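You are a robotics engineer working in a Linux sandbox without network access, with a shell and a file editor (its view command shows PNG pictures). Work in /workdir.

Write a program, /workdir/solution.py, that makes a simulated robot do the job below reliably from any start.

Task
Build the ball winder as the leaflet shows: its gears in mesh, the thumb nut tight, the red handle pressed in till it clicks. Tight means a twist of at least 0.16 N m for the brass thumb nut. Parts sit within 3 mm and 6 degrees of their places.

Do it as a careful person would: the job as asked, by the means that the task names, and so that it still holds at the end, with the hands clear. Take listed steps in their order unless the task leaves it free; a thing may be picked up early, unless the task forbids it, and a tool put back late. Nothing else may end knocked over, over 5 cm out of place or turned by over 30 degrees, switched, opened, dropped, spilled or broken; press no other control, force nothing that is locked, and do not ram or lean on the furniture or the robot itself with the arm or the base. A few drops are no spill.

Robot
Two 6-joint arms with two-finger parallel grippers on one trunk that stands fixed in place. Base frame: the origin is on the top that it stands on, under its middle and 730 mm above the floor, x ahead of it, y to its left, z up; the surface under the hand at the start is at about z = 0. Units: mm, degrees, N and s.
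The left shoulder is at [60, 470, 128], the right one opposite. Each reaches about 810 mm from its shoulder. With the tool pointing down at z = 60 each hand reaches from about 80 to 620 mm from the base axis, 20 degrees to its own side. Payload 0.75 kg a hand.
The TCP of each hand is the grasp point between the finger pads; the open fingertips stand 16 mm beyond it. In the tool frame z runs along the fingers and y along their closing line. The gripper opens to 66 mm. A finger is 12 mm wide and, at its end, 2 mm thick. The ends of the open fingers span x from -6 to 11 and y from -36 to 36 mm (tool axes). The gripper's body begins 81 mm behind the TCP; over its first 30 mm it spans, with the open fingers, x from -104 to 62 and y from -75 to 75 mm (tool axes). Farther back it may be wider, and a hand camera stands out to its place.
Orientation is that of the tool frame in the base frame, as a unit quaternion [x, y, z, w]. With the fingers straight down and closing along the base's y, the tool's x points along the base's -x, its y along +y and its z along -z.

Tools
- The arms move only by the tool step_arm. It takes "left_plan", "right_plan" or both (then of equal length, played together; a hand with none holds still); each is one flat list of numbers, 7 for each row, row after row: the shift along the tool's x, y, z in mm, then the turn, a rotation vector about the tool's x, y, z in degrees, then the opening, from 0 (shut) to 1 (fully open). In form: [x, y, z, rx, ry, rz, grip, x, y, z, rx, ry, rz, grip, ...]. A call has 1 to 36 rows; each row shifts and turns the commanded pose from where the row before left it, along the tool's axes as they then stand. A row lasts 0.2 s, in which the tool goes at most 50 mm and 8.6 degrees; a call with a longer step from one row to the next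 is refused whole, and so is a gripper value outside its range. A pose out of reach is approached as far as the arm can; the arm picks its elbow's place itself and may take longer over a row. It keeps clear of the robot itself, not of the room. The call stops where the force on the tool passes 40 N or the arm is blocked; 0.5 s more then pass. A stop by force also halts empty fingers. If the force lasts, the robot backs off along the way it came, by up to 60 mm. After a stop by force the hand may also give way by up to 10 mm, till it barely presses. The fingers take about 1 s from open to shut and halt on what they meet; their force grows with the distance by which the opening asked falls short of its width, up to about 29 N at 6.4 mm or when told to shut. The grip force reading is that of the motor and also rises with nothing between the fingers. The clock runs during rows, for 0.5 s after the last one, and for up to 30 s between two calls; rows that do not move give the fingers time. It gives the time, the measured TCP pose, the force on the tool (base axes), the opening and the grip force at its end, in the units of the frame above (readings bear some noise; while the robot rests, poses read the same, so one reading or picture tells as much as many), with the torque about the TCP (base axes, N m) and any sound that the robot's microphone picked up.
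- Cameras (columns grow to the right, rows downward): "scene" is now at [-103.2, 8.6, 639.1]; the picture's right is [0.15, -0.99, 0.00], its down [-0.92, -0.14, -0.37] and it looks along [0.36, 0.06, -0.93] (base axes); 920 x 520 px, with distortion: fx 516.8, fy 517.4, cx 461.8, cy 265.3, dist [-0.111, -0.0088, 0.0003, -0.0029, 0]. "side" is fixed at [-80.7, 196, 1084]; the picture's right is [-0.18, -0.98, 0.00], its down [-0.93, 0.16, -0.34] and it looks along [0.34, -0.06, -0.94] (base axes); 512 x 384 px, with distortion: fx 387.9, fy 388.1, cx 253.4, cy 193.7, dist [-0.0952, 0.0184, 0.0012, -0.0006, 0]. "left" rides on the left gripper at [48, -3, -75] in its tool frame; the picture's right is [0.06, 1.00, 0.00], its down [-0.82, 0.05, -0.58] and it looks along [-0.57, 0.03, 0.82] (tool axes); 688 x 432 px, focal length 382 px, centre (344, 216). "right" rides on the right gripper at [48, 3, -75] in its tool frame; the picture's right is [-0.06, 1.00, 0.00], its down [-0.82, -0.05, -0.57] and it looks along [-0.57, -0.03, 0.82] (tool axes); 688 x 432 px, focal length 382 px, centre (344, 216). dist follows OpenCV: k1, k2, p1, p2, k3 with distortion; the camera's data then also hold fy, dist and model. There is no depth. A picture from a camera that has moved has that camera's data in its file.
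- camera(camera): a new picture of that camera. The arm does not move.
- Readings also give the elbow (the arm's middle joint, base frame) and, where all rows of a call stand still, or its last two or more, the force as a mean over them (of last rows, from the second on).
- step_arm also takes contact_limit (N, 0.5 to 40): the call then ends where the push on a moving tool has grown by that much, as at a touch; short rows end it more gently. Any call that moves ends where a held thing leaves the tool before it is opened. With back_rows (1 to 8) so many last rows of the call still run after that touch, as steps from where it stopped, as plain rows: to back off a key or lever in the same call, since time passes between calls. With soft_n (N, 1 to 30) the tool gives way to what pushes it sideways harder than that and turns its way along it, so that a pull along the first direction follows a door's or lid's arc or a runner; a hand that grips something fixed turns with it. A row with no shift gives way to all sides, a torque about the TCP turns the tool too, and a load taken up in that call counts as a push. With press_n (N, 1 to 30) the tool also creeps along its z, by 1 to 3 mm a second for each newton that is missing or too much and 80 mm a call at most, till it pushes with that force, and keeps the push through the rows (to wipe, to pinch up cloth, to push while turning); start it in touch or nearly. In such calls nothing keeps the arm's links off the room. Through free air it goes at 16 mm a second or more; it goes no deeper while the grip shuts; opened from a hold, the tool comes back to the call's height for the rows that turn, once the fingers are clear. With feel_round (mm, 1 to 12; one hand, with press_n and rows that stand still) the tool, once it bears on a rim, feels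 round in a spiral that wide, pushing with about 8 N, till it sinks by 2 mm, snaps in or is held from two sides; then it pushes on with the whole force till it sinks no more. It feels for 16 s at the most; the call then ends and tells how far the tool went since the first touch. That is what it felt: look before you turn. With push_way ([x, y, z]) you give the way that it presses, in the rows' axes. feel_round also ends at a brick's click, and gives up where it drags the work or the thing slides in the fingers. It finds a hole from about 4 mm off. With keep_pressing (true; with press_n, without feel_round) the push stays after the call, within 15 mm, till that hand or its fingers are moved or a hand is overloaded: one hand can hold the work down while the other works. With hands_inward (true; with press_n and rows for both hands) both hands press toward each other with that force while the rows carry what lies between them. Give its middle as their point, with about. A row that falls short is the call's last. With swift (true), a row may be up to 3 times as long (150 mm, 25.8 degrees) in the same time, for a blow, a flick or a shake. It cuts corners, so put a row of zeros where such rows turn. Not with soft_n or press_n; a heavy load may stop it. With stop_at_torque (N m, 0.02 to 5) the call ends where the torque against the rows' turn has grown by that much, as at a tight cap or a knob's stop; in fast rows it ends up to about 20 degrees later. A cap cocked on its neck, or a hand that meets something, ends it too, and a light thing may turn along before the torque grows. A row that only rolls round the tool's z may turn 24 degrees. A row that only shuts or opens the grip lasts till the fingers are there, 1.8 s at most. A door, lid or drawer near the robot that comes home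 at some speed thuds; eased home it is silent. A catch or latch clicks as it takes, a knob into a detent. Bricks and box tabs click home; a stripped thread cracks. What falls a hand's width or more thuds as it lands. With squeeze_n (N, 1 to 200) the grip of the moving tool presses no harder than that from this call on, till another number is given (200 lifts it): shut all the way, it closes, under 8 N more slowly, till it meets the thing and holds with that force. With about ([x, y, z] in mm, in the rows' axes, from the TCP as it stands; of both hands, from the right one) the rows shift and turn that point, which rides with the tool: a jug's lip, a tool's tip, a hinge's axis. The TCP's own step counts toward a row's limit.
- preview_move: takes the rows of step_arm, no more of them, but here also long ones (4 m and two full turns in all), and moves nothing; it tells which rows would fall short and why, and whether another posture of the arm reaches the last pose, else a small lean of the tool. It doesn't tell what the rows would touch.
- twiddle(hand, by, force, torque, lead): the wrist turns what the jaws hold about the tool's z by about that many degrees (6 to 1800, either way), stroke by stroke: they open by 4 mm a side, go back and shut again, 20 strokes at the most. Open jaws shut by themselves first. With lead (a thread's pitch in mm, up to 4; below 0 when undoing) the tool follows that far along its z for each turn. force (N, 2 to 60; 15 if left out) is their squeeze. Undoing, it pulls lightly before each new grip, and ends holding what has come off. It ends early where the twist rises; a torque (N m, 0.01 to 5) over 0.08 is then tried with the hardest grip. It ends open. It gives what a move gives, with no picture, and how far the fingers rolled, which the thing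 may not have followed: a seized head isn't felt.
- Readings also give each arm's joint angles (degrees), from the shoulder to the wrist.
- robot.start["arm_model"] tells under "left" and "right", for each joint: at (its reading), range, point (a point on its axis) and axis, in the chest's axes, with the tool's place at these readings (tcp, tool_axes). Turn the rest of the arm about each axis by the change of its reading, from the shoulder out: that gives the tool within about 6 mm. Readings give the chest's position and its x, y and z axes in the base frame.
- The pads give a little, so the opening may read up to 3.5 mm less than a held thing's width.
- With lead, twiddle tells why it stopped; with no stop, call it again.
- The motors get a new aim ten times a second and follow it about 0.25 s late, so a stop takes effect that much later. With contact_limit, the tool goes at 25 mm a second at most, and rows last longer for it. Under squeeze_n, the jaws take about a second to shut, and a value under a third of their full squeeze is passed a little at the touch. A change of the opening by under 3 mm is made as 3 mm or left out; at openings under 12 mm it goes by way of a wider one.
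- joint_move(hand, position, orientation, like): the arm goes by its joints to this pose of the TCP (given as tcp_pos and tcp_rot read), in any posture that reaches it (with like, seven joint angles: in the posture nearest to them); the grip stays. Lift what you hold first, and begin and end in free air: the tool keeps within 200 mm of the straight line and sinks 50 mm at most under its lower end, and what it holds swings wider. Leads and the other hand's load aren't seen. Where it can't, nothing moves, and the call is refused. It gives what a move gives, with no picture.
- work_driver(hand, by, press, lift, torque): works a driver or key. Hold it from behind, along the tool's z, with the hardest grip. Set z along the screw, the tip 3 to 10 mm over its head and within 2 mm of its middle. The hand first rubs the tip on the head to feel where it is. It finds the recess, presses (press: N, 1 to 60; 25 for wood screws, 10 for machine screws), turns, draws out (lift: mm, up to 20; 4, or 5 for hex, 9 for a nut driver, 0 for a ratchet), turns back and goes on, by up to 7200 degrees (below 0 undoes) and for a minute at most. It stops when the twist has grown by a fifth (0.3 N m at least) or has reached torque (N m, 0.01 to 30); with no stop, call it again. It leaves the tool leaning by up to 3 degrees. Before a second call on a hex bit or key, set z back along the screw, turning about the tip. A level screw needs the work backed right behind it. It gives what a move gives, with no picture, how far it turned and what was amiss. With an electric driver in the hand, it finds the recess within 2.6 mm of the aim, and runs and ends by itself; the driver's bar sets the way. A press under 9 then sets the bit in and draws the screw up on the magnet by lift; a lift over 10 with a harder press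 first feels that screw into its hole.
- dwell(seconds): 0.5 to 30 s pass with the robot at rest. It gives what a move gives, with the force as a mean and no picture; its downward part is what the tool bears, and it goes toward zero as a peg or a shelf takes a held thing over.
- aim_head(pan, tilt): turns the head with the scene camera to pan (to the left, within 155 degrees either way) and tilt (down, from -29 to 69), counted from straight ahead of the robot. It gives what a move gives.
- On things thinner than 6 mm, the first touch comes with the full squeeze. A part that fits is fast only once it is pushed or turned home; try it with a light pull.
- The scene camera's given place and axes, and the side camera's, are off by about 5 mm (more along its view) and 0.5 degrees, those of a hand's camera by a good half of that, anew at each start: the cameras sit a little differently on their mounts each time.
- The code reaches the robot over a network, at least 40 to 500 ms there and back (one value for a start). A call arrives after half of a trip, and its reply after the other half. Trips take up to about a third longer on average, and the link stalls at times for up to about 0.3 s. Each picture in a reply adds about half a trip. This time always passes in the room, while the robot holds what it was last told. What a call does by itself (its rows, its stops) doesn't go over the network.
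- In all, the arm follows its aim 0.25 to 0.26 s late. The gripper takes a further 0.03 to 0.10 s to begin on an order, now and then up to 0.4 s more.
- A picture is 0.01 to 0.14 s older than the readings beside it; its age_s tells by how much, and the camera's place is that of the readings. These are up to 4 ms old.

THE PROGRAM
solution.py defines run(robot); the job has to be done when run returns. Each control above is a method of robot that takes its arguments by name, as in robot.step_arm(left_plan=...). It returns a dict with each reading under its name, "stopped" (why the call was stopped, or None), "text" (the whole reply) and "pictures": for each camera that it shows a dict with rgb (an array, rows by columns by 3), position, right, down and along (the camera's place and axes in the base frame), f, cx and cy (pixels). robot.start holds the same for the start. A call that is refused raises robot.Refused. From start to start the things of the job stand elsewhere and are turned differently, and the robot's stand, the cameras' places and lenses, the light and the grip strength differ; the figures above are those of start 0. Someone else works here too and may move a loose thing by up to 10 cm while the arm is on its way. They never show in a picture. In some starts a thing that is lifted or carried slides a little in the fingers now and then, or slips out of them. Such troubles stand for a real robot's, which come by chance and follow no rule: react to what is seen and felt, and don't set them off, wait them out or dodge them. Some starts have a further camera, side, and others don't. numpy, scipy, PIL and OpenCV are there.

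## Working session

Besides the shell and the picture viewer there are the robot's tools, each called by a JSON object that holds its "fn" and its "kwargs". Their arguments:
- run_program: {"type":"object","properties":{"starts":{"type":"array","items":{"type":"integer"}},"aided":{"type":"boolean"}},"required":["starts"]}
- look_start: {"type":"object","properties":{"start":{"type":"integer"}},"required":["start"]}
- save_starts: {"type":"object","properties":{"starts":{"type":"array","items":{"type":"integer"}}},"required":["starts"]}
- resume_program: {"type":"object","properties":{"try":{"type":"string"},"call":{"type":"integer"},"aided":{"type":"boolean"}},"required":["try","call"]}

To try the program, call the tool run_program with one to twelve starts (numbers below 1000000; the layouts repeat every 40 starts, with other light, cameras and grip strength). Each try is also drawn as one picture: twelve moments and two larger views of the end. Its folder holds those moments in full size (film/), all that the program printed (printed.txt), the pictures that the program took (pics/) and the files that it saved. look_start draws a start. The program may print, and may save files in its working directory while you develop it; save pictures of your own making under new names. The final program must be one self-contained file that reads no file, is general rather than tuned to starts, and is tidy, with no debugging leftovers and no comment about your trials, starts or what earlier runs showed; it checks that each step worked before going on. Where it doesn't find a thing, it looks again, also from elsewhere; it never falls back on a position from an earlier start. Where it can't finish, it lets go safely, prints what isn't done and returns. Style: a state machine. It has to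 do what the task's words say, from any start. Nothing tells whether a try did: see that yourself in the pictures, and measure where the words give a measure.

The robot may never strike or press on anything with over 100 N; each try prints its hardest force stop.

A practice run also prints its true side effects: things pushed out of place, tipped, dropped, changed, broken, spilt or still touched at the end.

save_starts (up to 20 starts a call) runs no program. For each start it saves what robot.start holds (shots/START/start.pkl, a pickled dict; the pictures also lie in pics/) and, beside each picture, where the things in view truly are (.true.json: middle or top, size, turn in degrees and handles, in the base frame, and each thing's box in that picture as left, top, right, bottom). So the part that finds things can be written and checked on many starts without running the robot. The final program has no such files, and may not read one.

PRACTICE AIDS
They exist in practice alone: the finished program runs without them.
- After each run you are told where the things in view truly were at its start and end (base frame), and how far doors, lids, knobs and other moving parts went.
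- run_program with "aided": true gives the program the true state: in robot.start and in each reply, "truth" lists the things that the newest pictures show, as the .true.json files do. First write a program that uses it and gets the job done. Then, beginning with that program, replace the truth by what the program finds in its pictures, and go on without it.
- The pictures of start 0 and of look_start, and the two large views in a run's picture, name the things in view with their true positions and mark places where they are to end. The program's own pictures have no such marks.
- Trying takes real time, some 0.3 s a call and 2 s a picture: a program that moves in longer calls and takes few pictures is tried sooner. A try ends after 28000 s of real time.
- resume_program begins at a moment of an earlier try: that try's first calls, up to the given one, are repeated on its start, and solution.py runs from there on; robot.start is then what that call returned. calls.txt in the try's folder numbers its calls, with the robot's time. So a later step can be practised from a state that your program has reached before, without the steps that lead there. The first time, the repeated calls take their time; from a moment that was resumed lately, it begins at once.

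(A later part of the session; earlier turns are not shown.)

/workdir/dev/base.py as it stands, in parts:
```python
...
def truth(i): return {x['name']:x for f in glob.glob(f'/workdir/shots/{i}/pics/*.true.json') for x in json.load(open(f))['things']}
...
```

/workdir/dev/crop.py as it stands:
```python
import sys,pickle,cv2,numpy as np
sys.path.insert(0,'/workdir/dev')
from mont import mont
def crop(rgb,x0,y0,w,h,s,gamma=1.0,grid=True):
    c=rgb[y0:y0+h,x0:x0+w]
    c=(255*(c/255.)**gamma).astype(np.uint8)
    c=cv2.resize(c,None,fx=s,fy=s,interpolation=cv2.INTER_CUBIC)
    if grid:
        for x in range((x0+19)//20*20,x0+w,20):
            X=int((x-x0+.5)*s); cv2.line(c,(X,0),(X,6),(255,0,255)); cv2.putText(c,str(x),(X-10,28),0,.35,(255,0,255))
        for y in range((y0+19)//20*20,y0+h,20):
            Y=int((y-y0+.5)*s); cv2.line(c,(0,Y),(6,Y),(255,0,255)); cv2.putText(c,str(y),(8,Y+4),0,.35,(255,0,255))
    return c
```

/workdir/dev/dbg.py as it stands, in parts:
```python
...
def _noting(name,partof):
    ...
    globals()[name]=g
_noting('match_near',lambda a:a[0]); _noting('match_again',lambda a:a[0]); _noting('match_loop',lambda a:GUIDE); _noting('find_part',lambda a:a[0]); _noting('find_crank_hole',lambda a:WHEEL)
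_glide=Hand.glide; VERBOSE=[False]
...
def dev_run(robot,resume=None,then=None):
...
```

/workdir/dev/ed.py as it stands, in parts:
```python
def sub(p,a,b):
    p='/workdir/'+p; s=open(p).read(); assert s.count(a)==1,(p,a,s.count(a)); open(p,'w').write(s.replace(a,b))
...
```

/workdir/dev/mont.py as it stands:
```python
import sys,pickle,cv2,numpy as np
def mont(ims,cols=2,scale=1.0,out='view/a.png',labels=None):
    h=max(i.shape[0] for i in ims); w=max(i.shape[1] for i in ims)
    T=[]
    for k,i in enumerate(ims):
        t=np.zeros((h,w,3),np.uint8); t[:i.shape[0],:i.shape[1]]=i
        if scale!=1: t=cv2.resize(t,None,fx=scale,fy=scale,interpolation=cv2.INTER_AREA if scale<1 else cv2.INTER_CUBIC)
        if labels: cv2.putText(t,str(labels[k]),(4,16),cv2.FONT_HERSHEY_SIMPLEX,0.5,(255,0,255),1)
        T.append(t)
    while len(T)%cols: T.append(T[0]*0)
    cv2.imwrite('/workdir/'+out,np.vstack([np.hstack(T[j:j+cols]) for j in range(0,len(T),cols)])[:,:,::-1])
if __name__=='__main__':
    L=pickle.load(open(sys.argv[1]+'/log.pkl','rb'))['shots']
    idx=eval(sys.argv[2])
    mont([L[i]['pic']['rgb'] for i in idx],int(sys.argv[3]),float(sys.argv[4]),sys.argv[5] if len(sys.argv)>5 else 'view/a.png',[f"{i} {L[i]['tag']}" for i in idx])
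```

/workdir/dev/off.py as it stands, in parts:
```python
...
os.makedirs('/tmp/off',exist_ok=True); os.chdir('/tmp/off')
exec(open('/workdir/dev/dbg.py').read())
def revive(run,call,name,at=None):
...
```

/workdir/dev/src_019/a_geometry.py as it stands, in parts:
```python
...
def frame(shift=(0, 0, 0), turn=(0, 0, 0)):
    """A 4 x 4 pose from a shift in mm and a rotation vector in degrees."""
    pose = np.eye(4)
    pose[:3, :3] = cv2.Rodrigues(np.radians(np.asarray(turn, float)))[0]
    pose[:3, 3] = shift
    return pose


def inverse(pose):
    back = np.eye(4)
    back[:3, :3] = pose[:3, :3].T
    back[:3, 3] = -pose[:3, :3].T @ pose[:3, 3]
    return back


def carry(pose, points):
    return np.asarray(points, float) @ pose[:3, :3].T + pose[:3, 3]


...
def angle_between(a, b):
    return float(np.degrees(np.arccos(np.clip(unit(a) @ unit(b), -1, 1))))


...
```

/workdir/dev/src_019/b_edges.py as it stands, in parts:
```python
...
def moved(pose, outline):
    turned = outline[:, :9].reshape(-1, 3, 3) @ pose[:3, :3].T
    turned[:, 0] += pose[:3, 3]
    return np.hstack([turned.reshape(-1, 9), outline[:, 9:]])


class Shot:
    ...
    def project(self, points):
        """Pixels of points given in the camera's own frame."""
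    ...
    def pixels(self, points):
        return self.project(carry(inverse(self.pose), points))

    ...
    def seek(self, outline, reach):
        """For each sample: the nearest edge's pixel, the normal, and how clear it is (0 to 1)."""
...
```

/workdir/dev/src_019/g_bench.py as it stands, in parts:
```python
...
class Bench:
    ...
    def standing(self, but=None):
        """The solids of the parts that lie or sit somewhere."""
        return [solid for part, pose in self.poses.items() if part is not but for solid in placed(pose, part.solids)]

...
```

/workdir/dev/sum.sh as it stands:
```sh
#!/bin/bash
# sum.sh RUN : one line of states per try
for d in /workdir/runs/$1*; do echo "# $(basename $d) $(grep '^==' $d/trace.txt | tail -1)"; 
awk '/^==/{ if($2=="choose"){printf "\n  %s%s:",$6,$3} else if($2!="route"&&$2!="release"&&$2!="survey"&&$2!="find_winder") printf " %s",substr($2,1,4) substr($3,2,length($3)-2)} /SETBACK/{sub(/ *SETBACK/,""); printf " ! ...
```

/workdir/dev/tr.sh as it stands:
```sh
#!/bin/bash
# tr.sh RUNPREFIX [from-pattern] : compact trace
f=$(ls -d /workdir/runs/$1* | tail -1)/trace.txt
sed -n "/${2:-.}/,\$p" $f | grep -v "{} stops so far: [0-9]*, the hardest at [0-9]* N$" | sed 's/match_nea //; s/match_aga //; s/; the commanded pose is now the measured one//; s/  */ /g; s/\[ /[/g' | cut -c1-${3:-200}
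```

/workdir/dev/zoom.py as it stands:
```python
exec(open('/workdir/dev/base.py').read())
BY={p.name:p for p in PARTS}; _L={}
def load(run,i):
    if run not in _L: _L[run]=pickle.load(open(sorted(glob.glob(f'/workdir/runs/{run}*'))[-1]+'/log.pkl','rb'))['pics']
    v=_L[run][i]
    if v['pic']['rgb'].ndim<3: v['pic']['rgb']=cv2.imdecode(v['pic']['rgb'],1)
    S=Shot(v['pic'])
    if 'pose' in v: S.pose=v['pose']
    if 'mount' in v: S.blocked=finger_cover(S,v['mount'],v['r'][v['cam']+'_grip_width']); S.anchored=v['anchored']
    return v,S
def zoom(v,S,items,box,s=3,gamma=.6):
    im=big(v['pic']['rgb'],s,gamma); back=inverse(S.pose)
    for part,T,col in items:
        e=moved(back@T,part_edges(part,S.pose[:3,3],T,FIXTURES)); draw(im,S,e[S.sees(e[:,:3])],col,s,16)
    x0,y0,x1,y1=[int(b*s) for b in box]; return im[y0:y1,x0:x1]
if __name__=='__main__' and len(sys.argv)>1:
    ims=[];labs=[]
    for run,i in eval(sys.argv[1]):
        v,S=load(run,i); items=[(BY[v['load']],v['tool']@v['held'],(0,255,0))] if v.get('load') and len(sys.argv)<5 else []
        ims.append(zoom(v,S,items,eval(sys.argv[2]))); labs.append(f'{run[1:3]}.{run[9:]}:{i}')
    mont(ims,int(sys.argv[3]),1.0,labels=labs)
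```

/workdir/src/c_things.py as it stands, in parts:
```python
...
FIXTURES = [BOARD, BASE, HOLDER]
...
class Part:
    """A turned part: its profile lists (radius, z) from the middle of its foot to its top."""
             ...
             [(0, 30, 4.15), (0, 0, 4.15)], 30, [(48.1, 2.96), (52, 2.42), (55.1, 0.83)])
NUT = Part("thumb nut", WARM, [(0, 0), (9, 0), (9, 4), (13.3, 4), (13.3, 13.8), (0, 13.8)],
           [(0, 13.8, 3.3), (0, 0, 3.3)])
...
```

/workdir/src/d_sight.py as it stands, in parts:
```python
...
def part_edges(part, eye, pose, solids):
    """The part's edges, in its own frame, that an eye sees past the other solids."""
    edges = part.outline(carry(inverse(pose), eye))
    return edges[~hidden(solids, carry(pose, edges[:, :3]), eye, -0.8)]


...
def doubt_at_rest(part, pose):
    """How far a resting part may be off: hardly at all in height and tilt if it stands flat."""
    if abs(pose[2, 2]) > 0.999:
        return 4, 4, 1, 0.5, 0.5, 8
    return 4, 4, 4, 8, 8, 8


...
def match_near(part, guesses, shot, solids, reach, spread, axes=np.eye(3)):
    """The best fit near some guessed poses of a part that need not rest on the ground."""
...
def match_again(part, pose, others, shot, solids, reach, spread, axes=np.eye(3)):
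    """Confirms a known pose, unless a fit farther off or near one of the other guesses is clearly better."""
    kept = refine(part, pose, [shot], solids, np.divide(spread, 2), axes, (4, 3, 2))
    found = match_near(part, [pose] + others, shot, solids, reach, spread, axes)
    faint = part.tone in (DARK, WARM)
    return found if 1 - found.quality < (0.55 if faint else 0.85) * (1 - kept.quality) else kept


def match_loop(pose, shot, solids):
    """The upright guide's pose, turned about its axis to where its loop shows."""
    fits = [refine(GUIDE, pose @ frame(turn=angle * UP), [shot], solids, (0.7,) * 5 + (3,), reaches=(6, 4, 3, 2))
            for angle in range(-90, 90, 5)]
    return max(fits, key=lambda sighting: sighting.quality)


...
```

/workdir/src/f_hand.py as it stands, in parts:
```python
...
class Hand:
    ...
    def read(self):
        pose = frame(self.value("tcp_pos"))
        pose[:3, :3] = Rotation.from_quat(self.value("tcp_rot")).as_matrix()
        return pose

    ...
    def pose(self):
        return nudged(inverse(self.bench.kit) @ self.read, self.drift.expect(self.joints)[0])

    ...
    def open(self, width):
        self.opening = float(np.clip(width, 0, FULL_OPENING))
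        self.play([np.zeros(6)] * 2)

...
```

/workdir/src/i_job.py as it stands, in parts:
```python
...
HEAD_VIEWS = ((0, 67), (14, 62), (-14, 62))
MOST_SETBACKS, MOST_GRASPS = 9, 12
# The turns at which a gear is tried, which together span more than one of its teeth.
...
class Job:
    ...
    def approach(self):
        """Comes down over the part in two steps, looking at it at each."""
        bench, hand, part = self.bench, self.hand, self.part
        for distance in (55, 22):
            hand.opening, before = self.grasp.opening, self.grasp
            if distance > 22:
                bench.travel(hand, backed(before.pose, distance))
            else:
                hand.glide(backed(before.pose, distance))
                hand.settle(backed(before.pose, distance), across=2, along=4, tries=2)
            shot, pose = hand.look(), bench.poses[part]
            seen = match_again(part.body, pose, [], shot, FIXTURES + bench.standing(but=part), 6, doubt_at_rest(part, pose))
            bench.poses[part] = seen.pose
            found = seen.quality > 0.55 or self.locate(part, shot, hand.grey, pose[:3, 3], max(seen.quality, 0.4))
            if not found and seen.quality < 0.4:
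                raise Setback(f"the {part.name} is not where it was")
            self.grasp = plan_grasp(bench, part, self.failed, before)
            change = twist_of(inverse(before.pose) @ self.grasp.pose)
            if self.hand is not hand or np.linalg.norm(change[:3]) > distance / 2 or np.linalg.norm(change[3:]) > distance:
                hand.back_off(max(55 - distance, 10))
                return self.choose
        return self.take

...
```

```bash
cd /workdir; cat > /tmp/a.py <<'EOF'
import sys; sys.argv=sys.argv[:1]
exec(open('/workdir/dev/zoom.py').read())
ims=[];labs=[]
for i in (2,4,5,7,8,9,10,14,16,17):
    v,S=load('021_start22',i); T=v['fits'][0][1]; u,w=S.pixels(carry(T,NUT.middle)); u=np.clip(u,100,588); w=np.clip(w,100,332)
    ims.append(zoom(v,S,[(NUT,T,(0,255,0))],(u-100,w-100,u+100,w+100),2)); labs.append(str(i))
ims=[cv2.resize(i,(400,400)) for i in ims]
mont(ims,5,1.0,labels=labs)
EOF
python3 /tmp/a.py; dev/tr.sh 021 "== screw \[259" 130 | grep "roll\|settle\|==\|thumb" | head -70
```

```text
== screw [259] t=415.3 real=492 thumb nut right
 [260] roll 120 Tz 0.09 j6 157.0 F [-0.3, 1.1, 1.3]
 thumb nut q0.62 [-0.3 -74.3 72. ] tilt 0.2 yaw -20.0
 [264] settle 1x [-0.4 -0.6 -0.6] F [-3.4, -12.9, -2.2]
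 [267] roll 312 Tz 0.01 j6 158.0 F [-2.3, -5.5, -0.2]
 [269] settle 0x [0.5 -0.5 -1.4] F [-1.0, -6.8, -0.8]
 [272] roll 310 Tz 0.14 j6 156.0 F [-1.5, -2.7, 0.8]
 thumb nut q0.63 [-0.2 -74.3 70.2] tilt 0.2 yaw -20.0
 [275] settle 0x [0.2 -0.3 -1.9] F [-0.3, -5.6, -1.0]
 [278] roll 309 Tz 0.03 j6 157.0 F [-0.4, -2.2, -0.1]
 [280] settle 0x [0.5 -0.5 -1.7] F [-1.8, -6.7, -2.3]
 [283] roll 310 Tz 0.02 j6 157.0 F [-0.3, -2.3, -0.1]
 thumb nut q0.60 [0.1 -74.1 69. ] tilt 0.1 yaw -20.0
 [288] settle 2x [-0.9 0.3 -0.3] F [-1.1, -7.9, -1.9]
 [291] roll 309 Tz 0.02 j6 157.0 F [-0.3, -1.7, -0.1]
 [293] settle 0x [-0.3 -0.4 1.2] F [-1.0, -3.2, 1.1]
 [296] roll 310 Tz 0.13 j6 157.0 F [-2.1, -9.2, 0.2]
 thumb nut q0.21 [-0.1 -74.5 70.2] tilt 0.1 yaw -20.0
 SETBACK the thumb nut does not show on its post
== recover [299] t=539.3 real=714 thumb nut right
== survey [301] t=542.3 real=716 thumb nut right
 find_part thumb nut q0.72 [1.2 -74.8 71.6] tilt 0.0 yaw 0.0
== search [304] t=552.6 real=724 thumb nut right
 find_part thumb nut q0.48 [1.5 -75.7 70.9] tilt 0.3 yaw 0.0
== choose [306] t=560.6 real=730 thumb nut right
== approach [306] t=560.6 real=730 thumb nut right
 thumb nut q0.22 [-0.1 -75. 70.9] tilt 0.3 yaw 0.0
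 find_part thumb nut q0.71 [-0.6 -76.2 70.9] tilt 0.5 yaw 0.0
 [309] settle 0x [0.1 0. -0. ] F [0.4, 1.1, 5.1]
 thumb nut q0.53 [-0.8 -76.5 70.7] tilt 0.5 yaw 0.1
 find_part thumb nut q0.69 [-0.7 -75.4 68.5] tilt 0.2 yaw -0.0
== take [310] t=567.5 real=737 thumb nut right
 [312] settle 0x [0.8 0.5 1.3] F [0.9, 3.6, 5.1]
== screw [313] t=572.0 real=741 thumb nut right
 [314] roll 150 Tz -0.1 j6 42.0 F [-0.8, -0.9, 2.9]
 thumb nut q0.55 [-0.2 -74.4 67.4] tilt 0.1 yaw -0.0
 [318] settle 1x [-0.9 0. 0.4] F [-2.7, -10.5, -3.3]
== tighten [319] t=582.0 real=760 thumb nut right
 [320] roll 5 Tz 0.02 j6 -155.0 F [-0.3, -2.8, -0.2]
 [321] roll 5 Tz 0.04 j6 -150.0 F [-2.4, -7.6, -0.6]
 [322] roll 5 Tz 0.01 j6 -145.0 F [-2.3, -5.6, -0.5]
 [323] roll 5 Tz 0.01 j6 -140.0 F [-1.0, -3.1, -1.3]
 [324] roll 5 Tz 0.03 j6 -135.0 F [-0.8, -0.4, -0.9]
 [325] roll 5 Tz 0.11 j6 -130.0 F [-1.5, -5.9, -0.3]
 [326] roll 5 Tz 0.15 j6 -125.0 F [-1.9, -6.3, -1.0]
 [327] roll 5 Tz 0.06 j6 -120.0 F [-2.2, -6.8, -0.4]
 [328] roll 5 Tz 0.07 j6 -115.0 F [-3.2, -11.4, 0.6]
 [329] roll 5 Tz 0.01 j6 -110.0 F [-0.5, 0.8, 0.0]
 [330] roll 5 Tz 0.01 j6 -105.0 F [0.7, 0.8, -0.5]
 [331] roll 5 Tz 0.04 j6 -100.0 F [-3.0, -7.2, 0.6]
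 [333] roll -59 Tz -0.03 j6 -159.0 F [-0.6, -3.9, -1.2]
 thumb nut q0.49 [-0.1 -74.6 66.9] tilt 0.1 yaw -0.0
 [334] settle 0x [-0.6 0.3 -0.2] F [-0.6, -3.9, -1.2]
 [336] roll 5 Tz 0.1 j6 -154.0 F [-2.7, -9.4, -0.4]
 [337] roll 5 Tz 0.01 j6 -149.0 F [0.0, 1.5, 1.0]
 [338] roll 5 Tz 0.11 j6 -144.0 F [-2.3, -10.7, 0.5]
 [339] roll 5 Tz 0.05 j6 -139.0 F [0.5, 1.5, -0.2]
 [340] roll 5 Tz 0.03 j6 -134.0 F [-2.0, -4.5, 0.2]
 [341] roll 5 Tz 0.13 j6 -129.0 F [-2.4, -10.8, -0.4]
 [342] roll 5 Tz 0.06 j6 -124.0 F [-0.7, -7.1, 0.3]
 [343] roll 5 Tz 0.1 j6 -119.0 F [-2.5, -10.3, -0.7]
 [344] roll 5 Tz 0.03 j6 -114.0 F [-1.9, -10.3, 0.4]
 [345] roll 5 Tz 0.13 j6 -109.0 F [-3.3, -10.5, 0.4]
 [346] roll 5 Tz 0.05 j6 -104.0 F [0.0, 0.9, 0.0]
 [347] roll 5 Tz 0.11 j6 -99.0 F [-2.0, -5.9, -0.4]
 [349] roll -60 Tz -0.01 j6 -159.0 F [-2.8, -7.0, -2.9]
 thumb nut q0.51 [0. -74.6 66.4] tilt 0.0 yaw -0.0
 [350] settle 0x [-0.4 0. -0.6] F [-2.8, -7.0, -2.9]
 [352] roll 5 Tz 0.14 j6 -155.0 F [-2.7, -11.1, -0.3]
 [353] roll 5 Tz 0.27 j6 -150.0 F [-1.1, -7.6, 0.4]
```

View /workdir/view/a.png

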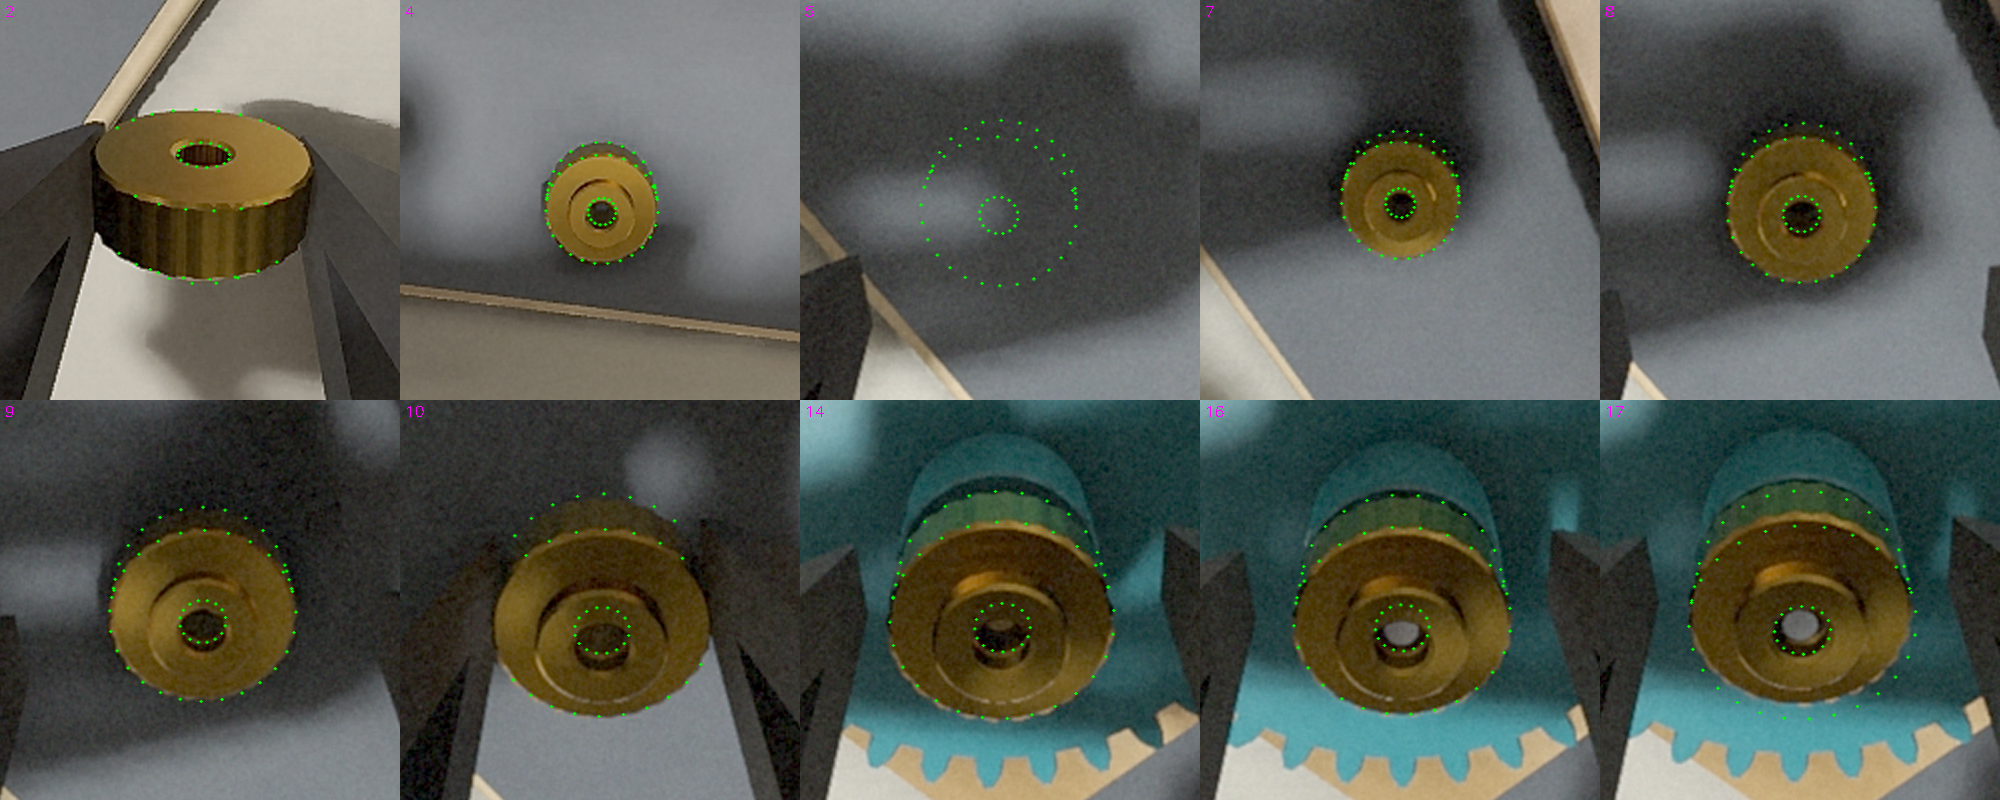

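```bash
cd /workdir && cat > dev/t_flip.py <<'EOF'
import sys; sys.argv=sys.argv[:1]
exec(open('/workdir/dev/zoom.py').read())
FL=frame((0,0,13.8),(180,0,0))
cs=[]
for i in (4,7,8,9,10,14,16):
    v,S=load('021_start22',i); T=v['fits'][-1][1]; cs.append((S,T@frame((0,0,0 if i<10 else 4))@FL))
for r in (7,7.3,7.6,8,8.4,9):
  for h in (3.5,4,4.5,5):
    P=Part('n',WARM,[(0,0),(r,0),(r,h),(13.3,h),(13.3,13.8),(0,13.8)],[(0,13.8,3.3),(0,0,3.6)])
    q=[match_near(P,[T],S,[],4,(4,4,1.5,.5,.5,8)).quality for S,T in cs]
    print(r,h,np.round(q,2),round(np.mean(q),3))
EOF
python3 dev/t_flip.py
```

```text
7 3.5 [0.77 0.66 0.77 0.59 0.47 0.5  0.52] 0.61
7 4 [0.72 0.62 0.73 0.55 0.52 0.6  0.58] 0.619
7 4.5 [0.66 0.64 0.73 0.51 0.49 0.51 0.54] 0.583
7 5 [0.67 0.59 0.63 0.51 0.54 0.55 0.53] 0.575
7.3 3.5 [0.76 0.69 0.68 0.64 0.61 0.56 0.56] 0.643
7.3 4 [0.79 0.64 0.69 0.61 0.63 0.6  0.6 ] 0.65
7.3 4.5 [0.77 0.65 0.64 0.66 0.6  0.68 0.61] 0.656
7.3 5 [0.68 0.62 0.63 0.55 0.55 0.64 0.63] 0.615
7.6 3.5 [0.81 0.72 0.67 0.71 0.72 0.51 0.65] 0.685
7.6 4 [0.77 0.66 0.65 0.7  0.62 0.62 0.64] 0.666
7.6 4.5 [0.74 0.69 0.65 0.6  0.56 0.57 0.52] 0.619
7.6 5 [0.65 0.67 0.61 0.52 0.51 0.46 0.54] 0.568
8 3.5 [0.81 0.71 0.62 0.55 0.71 0.58 0.61] 0.655
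8 4 [0.8  0.72 0.65 0.55 0.5  0.56 0.52] 0.614
8 4.5 [0.75 0.7  0.63 0.6  0.59 0.54 0.46] 0.61
8 5 [0.72 0.69 0.56 0.54 0.58 0.42 0.49] 0.573
8.4 3.5 [0.76 0.68 0.57 0.48 0.57 0.43 0.48] 0.566
8.4 4 [0.74 0.67 0.54 0.48 0.36 0.45 0.5 ] 0.532
8.4 4.5 [0.67 0.65 0.49 0.49 0.53 0.47 0.46] 0.536
8.4 5 [0.67 0.62 0.45 0.55 0.42 0.43 0.47] 0.518
9 3.5 [0.71 0.68 0.68 0.63 0.56 0.46 0.57] 0.613
9 4 [0.71 0.65 0.67 0.58 0.53 0.38 0.62] 0.591
9 4.5 [0.7  0.67 0.61 0.58 0.48 0.43 0.49] 0.566
9 5 [0.64 0.62 0.53 0.53 0.47 0.42 0.49] 0.527
```

```bash
cd /workdir && sed -i 's/NUT = Part("thumb nut", WARM, \[(0, 0), (9, 0), (9, 4), (13.3, 4)/NUT = Part("thumb nut", WARM, [(0, 0), (7.6, 0), (7.6, 3.8), (13.3, 3.8)/' src/c_things.py && cat > dev/t_flip.py <<'EOF'
import sys; sys.argv=sys.argv[:1]
exec(open('/workdir/dev/zoom.py').read())
FL=frame((0,0,13.8),(180,0,0))
for d in sorted(glob.glob('/workdir/runs/01[678]_*')+glob.glob('/workdir/runs/021*')):
    run=os.path.basename(d); load(run,0); row=run+':'
    for i,v in enumerate(_L[run]):
        g=[(T,q) for n,T,q in v['fits'] if n=='thumb nut' and q>0.4]
        if not g or v['cam']=='scene' or v.get('load') or g[-1][0][2,3]>30 or g[-1][0][2,2]<0.99: continue
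        v,S=load(run,i); T=g[-1][0]
        a=match_near(NUT,[T],S,FIXTURES,4,(4,4,1,.5,.5,8)); b=match_near(NUT,[T@FL],S,FIXTURES,4,(4,4,1,.5,.5,8))
        e=part_edges(NUT,S.pose[:3,3],b.pose,[]); e=e[np.abs(np.hypot(e[:,0],e[:,1])-7.6)<0.1]; e=moved(inverse(S.pose)@b.pose,e)
        at=S.project(e[:,:3]); tg,n,clear=S.seek(e,2); c=np.mean(clear*(np.abs(np.sum((tg-at)*n,1))<1.3))
        row+=f' [{i} {a.quality:.2f}/{a.count:.0f} {b.quality:.2f}/{b.count:.0f} c{c:.2f}]'
    print(row)
EOF
python3 dev/t_flip.py
```

```text
016_start1: [39 0.64/39 0.38/33 c0.04] [40 0.74/45 0.37/32 c0.09]
016_start2: [39 0.70/43 0.50/43 c0.44] [40 0.72/44 0.42/36 c0.23]
016_start3: [39 0.74/45 0.35/30 c0.15] [40 0.70/42 0.35/30 c0.16]
016_start4: [64 0.72/44 0.43/37 c0.22] [65 0.67/41 0.32/28 c0.16]
017_start10: [45 0.80/49 0.38/33 c0.04] [46 0.79/48 0.36/31 c0.15] [47 0.80/49 0.39/34 c0.07]
017_start2: [51 0.70/42 0.38/32 c0.33] [52 0.72/44 0.42/37 c0.40]
017_start3: [39 0.76/46 0.30/25 c0.11] [40 0.67/41 0.37/32 c0.24]
017_start6: [49 0.70/43 0.35/31 c0.25] [50 0.82/50 0.37/32 c0.18]
018_start15:
018_start17: [39 0.79/48 0.40/35 c0.26] [40 0.75/46 0.33/29 c0.21]
018_start18: [43 0.79/48 0.34/30 c0.08] [44 0.74/45 0.35/30 c0.07]
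018_start22:
018_start32: [39 0.63/38 0.39/33 c0.11] [40 0.75/45 0.34/30 c0.03]
018_start7: [39 0.56/34 0.28/24 c0.05] [40 0.72/44 0.27/24 c0.07]
021_start22: [4 0.65/40 0.78/68 c0.70] [7 0.61/37 0.72/62 c0.74] [8 0.64/39 0.68/58 c0.89] [9 0.59/36 0.78/67 c0.84]
```

```bash
cd /workdir && cat > dev/t_flip.py <<'EOF'
import sys; sys.argv=sys.argv[:1]
exec(open('/workdir/dev/zoom.py').read())
print([(i,n,t['tilt']) for i in range(40) for n,t in truth(i).items() if t.get('tilt',0)>3 and n not in('crank handle','red jumper','ball winder leaflet')])
for part in (NUT,GEAR,WHEEL):
  FL=frame(2*part.middle,(180,0,0)); row=part.name+':'
  for d in sorted(glob.glob('/workdir/runs/01[78]_*')+glob.glob('/workdir/runs/021*')):
    run=os.path.basename(d); load(run,0)
    for i,v in enumerate(_L[run]):
        g=[(T,q) for n,T,q in v['fits'] if n==part.name and q>0.4]
        if not g or v['cam']=='scene' or v.get('load') or (g[-1][0][2,3]>30): continue
        v,S=load(run,i); T=g[-1][0]; sp=doubt_at_rest(part,T)
        a=match_again(part,T,[],S,FIXTURES,6,sp); b=match_near(part,[T@FL@frame(turn=s*UP) for s in part.spins],S,FIXTURES,6,sp)
        r=b.quality*b.count/(a.quality*a.count); tilt=angle_between(T[:3,2],UP)
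        row+=f' {r:.2f}'+(f'({run[1:3]}.{run[9:]}:{i} t{tilt:.0f} {a.quality:.2f} {b.quality:.2f})' if r>0.7 else '')
  print(row)
EOF
python3 dev/t_flip.py
```

```text
[(9, 'brass thumb nut', 17), (10, 'brass thumb nut', 45), (13, 'brass thumb nut', 18), (14, 'brass thumb nut', 19), (15, 'crank wheel', 8), (15, 'brass thumb nut', 49), (18, 'small gear', 16), (21, 'brass thumb nut', 45), (22, 'brass thumb nut', 17), (25, 'crank wheel', 8), (27, 'brass thumb nut', 37), (32, 'small gear', 19), (32, 'crank wheel', 9), (36, 'brass thumb nut', 17), (37, 'small gear', 18), (39, 'brass thumb nut', 18)]
thumb nut: 0.56 0.50 0.73(17.10:42 t40 0.63 0.47) 0.31 0.30 0.34 0.28 0.59 0.25 0.40 0.32 0.33 0.42 0.42 0.56 0.35 0.26 0.30 0.32 1.04(18.22:53 t19 0.71 0.62) 0.86(18.22:54 t19 0.74 0.58) 0.56 0.35 0.88(18.22:61 t91 0.61 0.53) 0.32 0.31 0.35 0.80(18.22:69 t90 0.63 0.52) 0.30 0.61 0.60 0.30 0.51 0.27 0.31 0.88(21.22:1 t90 0.69 0.59) 2.05(21.22:4 t0 0.65 0.78) 1.99(21.22:7 t0 0.61 0.72) 1.75(21.22:8 t0 0.62 0.69) 3.26(21.22:9 t0 0.52 0.79)
small gear: 0.16 0.31 0.12 0.24 0.23 0.43 0.17 0.27 0.20 0.46 0.30 0.52 0.96(18.18:8 t15 0.84 0.88) 0.72(18.18:9 t15 0.81 0.75) 0.79(18.18:11 t15 0.81 0.78) 0.85(18.18:12 t17 0.83 0.82) 0.80(18.18:13 t15 0.72 0.71) 0.30 0.31 0.92(18.32:8 t18 0.82 0.84) 0.69 0.22 0.45
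crank wheel: 0.03 0.02 0.03 0.02 0.03 0.02 0.02 0.02 0.04 0.02 0.02 0.03 0.03 0.03 0.03 0.04 0.02 0.03 0.02 0.02 0.03 0.02 0.04 0.02 0.03 0.07 0.06 0.02 0.02
```

```bash
cd /workdir && cat > /tmp/e.py <<'EOF'
exec(open('/workdir/dev/ed.py').read())
sub('src/d_sight.py','def match_loop(','''def match_lying(part, pose, shot, solids):
    """Confirms a resting part's pose; a flat part looks much alike from below, so it is also tried upside down."""
    doubt = doubt_at_rest(part, pose)
    seen = match_again(part.body, pose, [], shot, solids, 6, doubt)
    if part.height > 50 or pose[2, 3] > BASE_TOP + part.height:
        return seen
    flips = [pose @ frame(2 * part.middle, (180, 0, 0)) @ frame(turn=spin * UP) for spin in part.spins]
    flipped = match_near(part, flips, shot, solids, 6, doubt)
    return flipped if flipped.quality * flipped.count > 1.3 * seen.quality * seen.count else seen


def match_loop(''')
sub('src/i_job.py',"seen = match_again(part.body, pose, [], shot, FIXTURES + bench.standing(but=part), 6, doubt_at_rest(part, pose))","seen = match_lying(part, pose, shot, FIXTURES + bench.standing(but=part))")
sub('src/i_job.py',"MOST_SETBACKS, MOST_GRASPS = 9, 12","MOST_SETBACKS, MOST_GRASPS = 9, 16")
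sub('dev/dbg.py',"_noting('match_loop'","_noting('match_lying',lambda a:a[0]); _noting('match_loop'")
EOF
python3 /tmp/e.py; wc -l runs/021_start22/calls.txt; sed -n 238,242p runs/021_start22/calls.txt; cat > solution.py <<'EOF'
exec(open('/workdir/dev/base.py').read()); exec(open('/workdir/dev/dbg.py').read())
def then(job):
    job.setbacks=1; job.grasps=1
    STOP[0]=lambda j,name: name=='screw'
    job.run(job.choose)
def run(robot): dev_run(robot,('021_start22',240,'choose'),then)
EOF
```

```text
363 runs/021_start22/calls.txt
238 389.4 s camera
239 393.6 s step_arm
240 393.7 s camera
241 395.6 s step_arm
242 395.7 s camera
```

{"fn": "resume_program", "kwargs": {"try": "021_start22", "call": 240}}

```text
start 22: the program ran to its end; ended at 556 s after 66 calls; force stops 0; side effects: bw nut is still touched; picture: runs/022_start22/film.png
truly, at the start (base frame, mm): small gear middle [287.0, 69.0, 20.0], turned 160.0 degrees; yarn spindle middle [98.0, 234.0, 67.0], turned 32.0 degrees; crank wheel middle [295.0, -110.0, 24.0], turned 94.0 degrees; yarn guide middle [250.0, 220.0, 63.0], turned -90.0 degrees; brass thumb nut middle [315.0, 161.0, 9.0], turned -87.0 degrees; crank handle middle [211.0, 240.0, 17.0], turned 131.0 degrees; red jumper middle [466.0, -157.0, 24.0], its own corners (two of the hem, then the upper outer ends) [[479.0, -61.0, 5.0], [554.0, -243.0, 3.0], [491.0, -200.0, 8.0], [411.0, -162.0, 3.0]], the middle of its top edge [532.0, -133.0, 1.0], 20% lying open; winder project board middle [190.0, -30.0, 14.0], turned -90.0 degrees; ball winder leaflet middle [487.0, 186.0, 133.0], turned -90.0 degrees; ball winder base middle [145.0, -25.0, 49.0], turned -90.0 degrees
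truly, at the end (base frame, mm): small gear middle [145.0, -22.0, 50.0], turned 177.0 degrees; yarn spindle middle [145.0, 21.0, 96.0], turned 53.0 degrees; crank wheel middle [145.0, -99.0, 54.0], turned 116.0 degrees; yarn guide middle [250.0, 220.0, 63.0], turned -90.0 degrees; brass thumb nut middle [145.0, -99.0, 83.0], turned 25.0 degrees; crank handle middle [210.0, 240.0, 17.0], turned 132.0 degrees; ball winder base middle [145.0, -24.0, 49.0], turned -90.0 degrees; winder project board middle [190.0, -30.0, 14.0], turned -90.0 degrees; red jumper middle [466.0, -157.0, 24.0], its own corners (two of the hem, then the upper outer ends) [[479.0, -61.0, 5.0], [554.0, -243.0, 3.0], [491.0, -200.0, 8.0], [411.0, -162.0, 3.0]], the middle of its top edge [532.0, -133.0, 1.0], 20% lying open; ball winder leaflet middle [488.0, 186.0, 133.0], turned -90.0 degrees
```

```bash
cd /workdir && dev/sum.sh 022; dev/tr.sh 022 . 130 | grep -v "roll\|settle\|handle\|yarn" | head -80
```

```text
# 022_start22 == enter [301] t=550.1 real=247 thumb nut right

  thumb[240]: appr240
  thumb[243]: appr243 take248 set_258 sear267
  thumb[269]: appr269 take273 set_278 sear285
  thumb[287]: appr288 take292 alig297 ente301
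== choose [240] t=393.7 real=47 thumb nut right
== approach [240] t=393.7 real=48 thumb nut right
 [242] pic 0 r d=0.1/0.1 at [104. -25.5 84. ] w 46.6
 match_lyi thumb nut q0.65 [104.1 -24.8 23.3] tilt 180.0 yaw -0.0
== choose [243] t=404.0 real=62 thumb nut right
== approach [243] t=404.0 real=74 thumb nut right
 [245] pic 1 r d=4.4/1.4 at [119.4 -67.6 71.5] w 46.6
 match_lyi thumb nut q0.79 [104. -23.5 23.4] tilt 179.9 yaw 0.0
 [248] pic 2 r d=0.9/0.4 at [109.1 -45.2 42.6] w 46.6
 match_lyi thumb nut q0.65 [103.5 -23.8 23.4] tilt 179.9 yaw -0.0
== take [248] t=429.4 real=99 thumb nut right
 [258] pic 3 r d=0.4/0.1 at [103. -34.4 47.7] w 25.3
 thumb nut q0.68 [101.2 -28.3 43. ] tilt 178.6 yaw 0.3
== route [258] t=444.4 real=122 thumb nut right
== set_down [258] t=444.4 real=122 thumb nut right
== survey [265] t=465.2 real=153 thumb nut right
 [267] pic 4 overview True [-0.1 0.4 0. ]
 find_part thumb nut q0.60 [129.2 14.3 22.3] tilt 89.3 yaw -179.8
== search [267] t=470.5 real=157 thumb nut right
 [269] pic 5 l d=0.1/0.0 at [110.9 17.2 121. ] w 66.0
 find_part thumb nut q0.59 [128.9 14.5 21.6] tilt 90.6 yaw -179.7
== choose [269] t=475.4 real=162 thumb nut right
== approach [269] t=475.4 real=166 thumb nut left
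 [271] pic 6 l d=0.4/0.1 at [128. 18.4 88. ] w 46.9
 match_lyi thumb nut q0.71 [128.4 14.4 22.2] tilt 89.7 yaw -179.2
 [273] pic 7 l d=0.2/0.1 at [128.7 18.5 59.9] w 46.9
 match_lyi thumb nut q0.61 [128.3 14.6 22.4] tilt 90.3 yaw 179.9
== take [273] t=489.2 real=179 thumb nut left
 [278] pic 8 l d=0.1/0.0 at [127.7 20.2 64.8] w 25.2
 thumb nut q0.67 [127.6 15.1 50.3] tilt 90.3 yaw 179.9
== route [278] t=496.7 real=187 thumb nut left
== set_down [278] t=496.7 real=187 thumb nut left
== survey [283] t=515.6 real=215 thumb nut left
 [285] pic 9 overview True [-0.1 0.4 -0. ]
 find_part thumb nut q0.92 [126.1 27.3 8.9] tilt 0.0 yaw 0.0
== search [285] t=522.9 real=221 thumb nut left
 [287] pic 10 l d=0.1/0.0 at [112.6 24.1 123.7] w 66.0
 find_part thumb nut q0.82 [125.8 27.3 9.4] tilt 0.0 yaw -0.0
== choose [287] t=527.6 real=224 thumb nut left
== approach [288] t=532.4 real=227 thumb nut right
 [290] pic 11 r d=0.1/0.0 at [117.1 30.8 71.7] w 45.1
 match_lyi thumb nut q0.62 [125.6 26.5 9.6] tilt 0.0 yaw -0.0
 [292] pic 12 r d=0.1/0.0 at [125.5 26.8 52.5] w 45.1
 match_lyi thumb nut q0.79 [125.5 26.5 9.7] tilt 0.0 yaw -0.1
== take [292] t=538.7 real=233 thumb nut right
 [297] pic 13 r d=0.1/0.0 at [123.7 24.4 55.5] w 25.2
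 thumb nut q0.83 [124. 25. 35.7] tilt 0.3 yaw 0.2
== route [297] t=544.5 real=239 thumb nut right
== align [297] t=544.5 real=239 thumb nut right
 [299] pic 14 r d=0.1/0.0 at [-0.7 -74.5 123.7] w 25.2
 thumb nut q0.68 [-0.2 -74.2 103.8] tilt 2.1 yaw -20.1
 [301] pic 15 r d=0.1/0.0 at [-2. -75.8 115.5] w 25.2
 thumb nut q0.83 [-1.1 -74.9 95.5] tilt 0.6 yaw -19.8
== enter [301] t=550.1 real=247 thumb nut right
 [302] glide to [0. -74.6 89. ] miss [-0.4 -0.2 -0.4] [0.1 0. 0. ] F [2.3, 3.3, 4.2]
 [303] glide to [0. -74.6 85.6] miss [0. -0.6 -1.1] [0.1 0. -0. ] F [0.6, 2.9, 4.2]
 [304] glide to [0. -74.6 81.5] miss [0.3 -0.7 -0.6] [-0.2 -0.3 0.2] F [0.6, -0.8, 3.5]
 [305] glide to [0. -74.6 77.9] miss [-0.6 -0.1 -1.2] [0. 0.2 -0. ] F [0.4, 3.3, -1.9]
 [306] pic 16 r d=0.4/0.0 at [-1.4 -75.6 96.3] w 25.2
 thumb nut q0.93 [0.4 -74.1 75.8] tilt 2.5 yaw -20.3
```

```bash
cd /workdir && cat > solution.py <<'EOF'
exec(open('/workdir/dev/base.py').read()); exec(open('/workdir/dev/dbg.py').read())
_ml=match_loop; N=[0]
def match_loop(*a):
    s=_ml(*a); N[0]+=1
    lie={1:-7,3:40}.get(N[0],0)
    return s._replace(pose=s.pose@frame(turn=lie*UP))
def run(robot): dev_run(robot,('018_start17',287,'press'))
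EOF
```

```text
(no output)
```

{"fn": "resume_program", "kwargs": {"try": "018_start17", "call": 287}}

```text
start 17: the program ran to its end; ended at 577 s after 26 calls; force stops 0; side effects: none; picture: runs/023_start17/film.png
truly, at the start (base frame, mm): small gear middle [283.0, 94.0, 20.0], turned 158.0 degrees; yarn spindle middle [93.0, 290.0, 67.0], turned 116.0 degrees; crank wheel middle [196.0, -218.0, 24.0], turned -149.0 degrees; yarn guide middle [250.0, 270.0, 63.0], turned -90.0 degrees; brass thumb nut middle [265.0, -100.0, 16.0], turned -99.0 degrees; crank handle middle [219.0, 222.0, 17.0], turned -92.0 degrees; red jumper middle [466.0, -107.0, 24.0], its own corners (two of the hem, then the upper outer ends) [[479.0, -11.0, 5.0], [554.0, -193.0, 3.0], [491.0, -150.0, 8.0], [411.0, -112.0, 3.0]], the middle of its top edge [532.0, -83.0, 1.0], 20% lying open; winder project board middle [190.0, 20.0, 14.0], turned -90.0 degrees; ball winder base middle [145.0, 25.0, 49.0], turned -90.0 degrees; ball winder leaflet middle [488.0, 249.0, 133.0], turned -96.0 degrees
truly, at the end (base frame, mm): small gear middle [144.0, 27.0, 50.0], turned 174.0 degrees; yarn spindle middle [145.0, 69.0, 96.0], turned 133.0 degrees; crank wheel middle [144.0, -50.0, 54.0], turned -158.0 degrees; yarn guide middle [146.0, 144.0, 73.0], turned -88.0 degrees; brass thumb nut middle [144.0, -51.0, 77.0], turned -115.0 degrees; crank handle middle [110.0, -64.0, 76.0], turned 13.0 degrees; ball winder leaflet middle [488.0, 249.0, 133.0], turned -96.0 degrees
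The ball winder is built.
```

```bash
cd /workdir && dev/sum.sh 023; dev/tr.sh 023 . 130 | grep -v "roll\|settle\|push\|glide" | head -80
```

```text
# 023_start17 == finish [312] t=572.4 real=60  left
 pres287 veri292
  yarn[295]: appr295 take300 pres304 veri309 fini312
== press [287] t=527.5 real=3 yarn guide left
== release [290] t=533.5 real=14 yarn guide left
== verify [292] t=538.4 real=21 yarn guide left
 [293] pic 0 l d=0.2/0.0 at [-7.6 119.1 126.9] w 32.2
 yarn guide q0.63 [0.6 120.2 19.4] tilt 0.5 yaw 0.1
 [295] pic 1 l d=0.8/0.1 at [17.7 122.4 125. ] w 32.2
 match_loo yarn guide q0.80 [-0.6 120.3 22.2] tilt 0.4 yaw 0.9
== choose [295] t=541.7 real=25 yarn guide left
== approach [295] t=541.7 real=25 yarn guide left
 [297] pic 2 l d=0.2/0.0 at [-9.8 122.4 137. ] w 32.2
 match_lyi yarn guide q0.60 [-1. 120.5 22. ] tilt 0.3 yaw -6.1
 [300] pic 3 l d=0.2/0.0 at [-4.8 121.2 105. ] w 32.2
 match_lyi yarn guide q0.50 [-1.1 120.5 21.9] tilt 0.3 yaw -6.0
 find_part yarn guide q0.61 [-0.9 120.5 22. ] tilt 1.2 yaw -0.9
== take [300] t=548.7 real=34 yarn guide left
== press [304] t=558.3 real=41 yarn guide left
== release [307] t=563.8 real=51 yarn guide left
== verify [309] t=568.7 real=56 yarn guide left
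 [310] pic 4 l d=0.1/0.0 at [-8.4 120.6 126.9] w 32.8
 yarn guide q0.68 [0.6 120.4 20.5] tilt 0.2 yaw 0.2
 [312] pic 5 l d=0.0/0.1 at [18.3 121.5 125.8] w 32.8
 match_loo yarn guide q0.80 [-0.5 120.3 21.9] tilt 0.4 yaw 2.3
== finish [312] t=572.4 real=60 left
```

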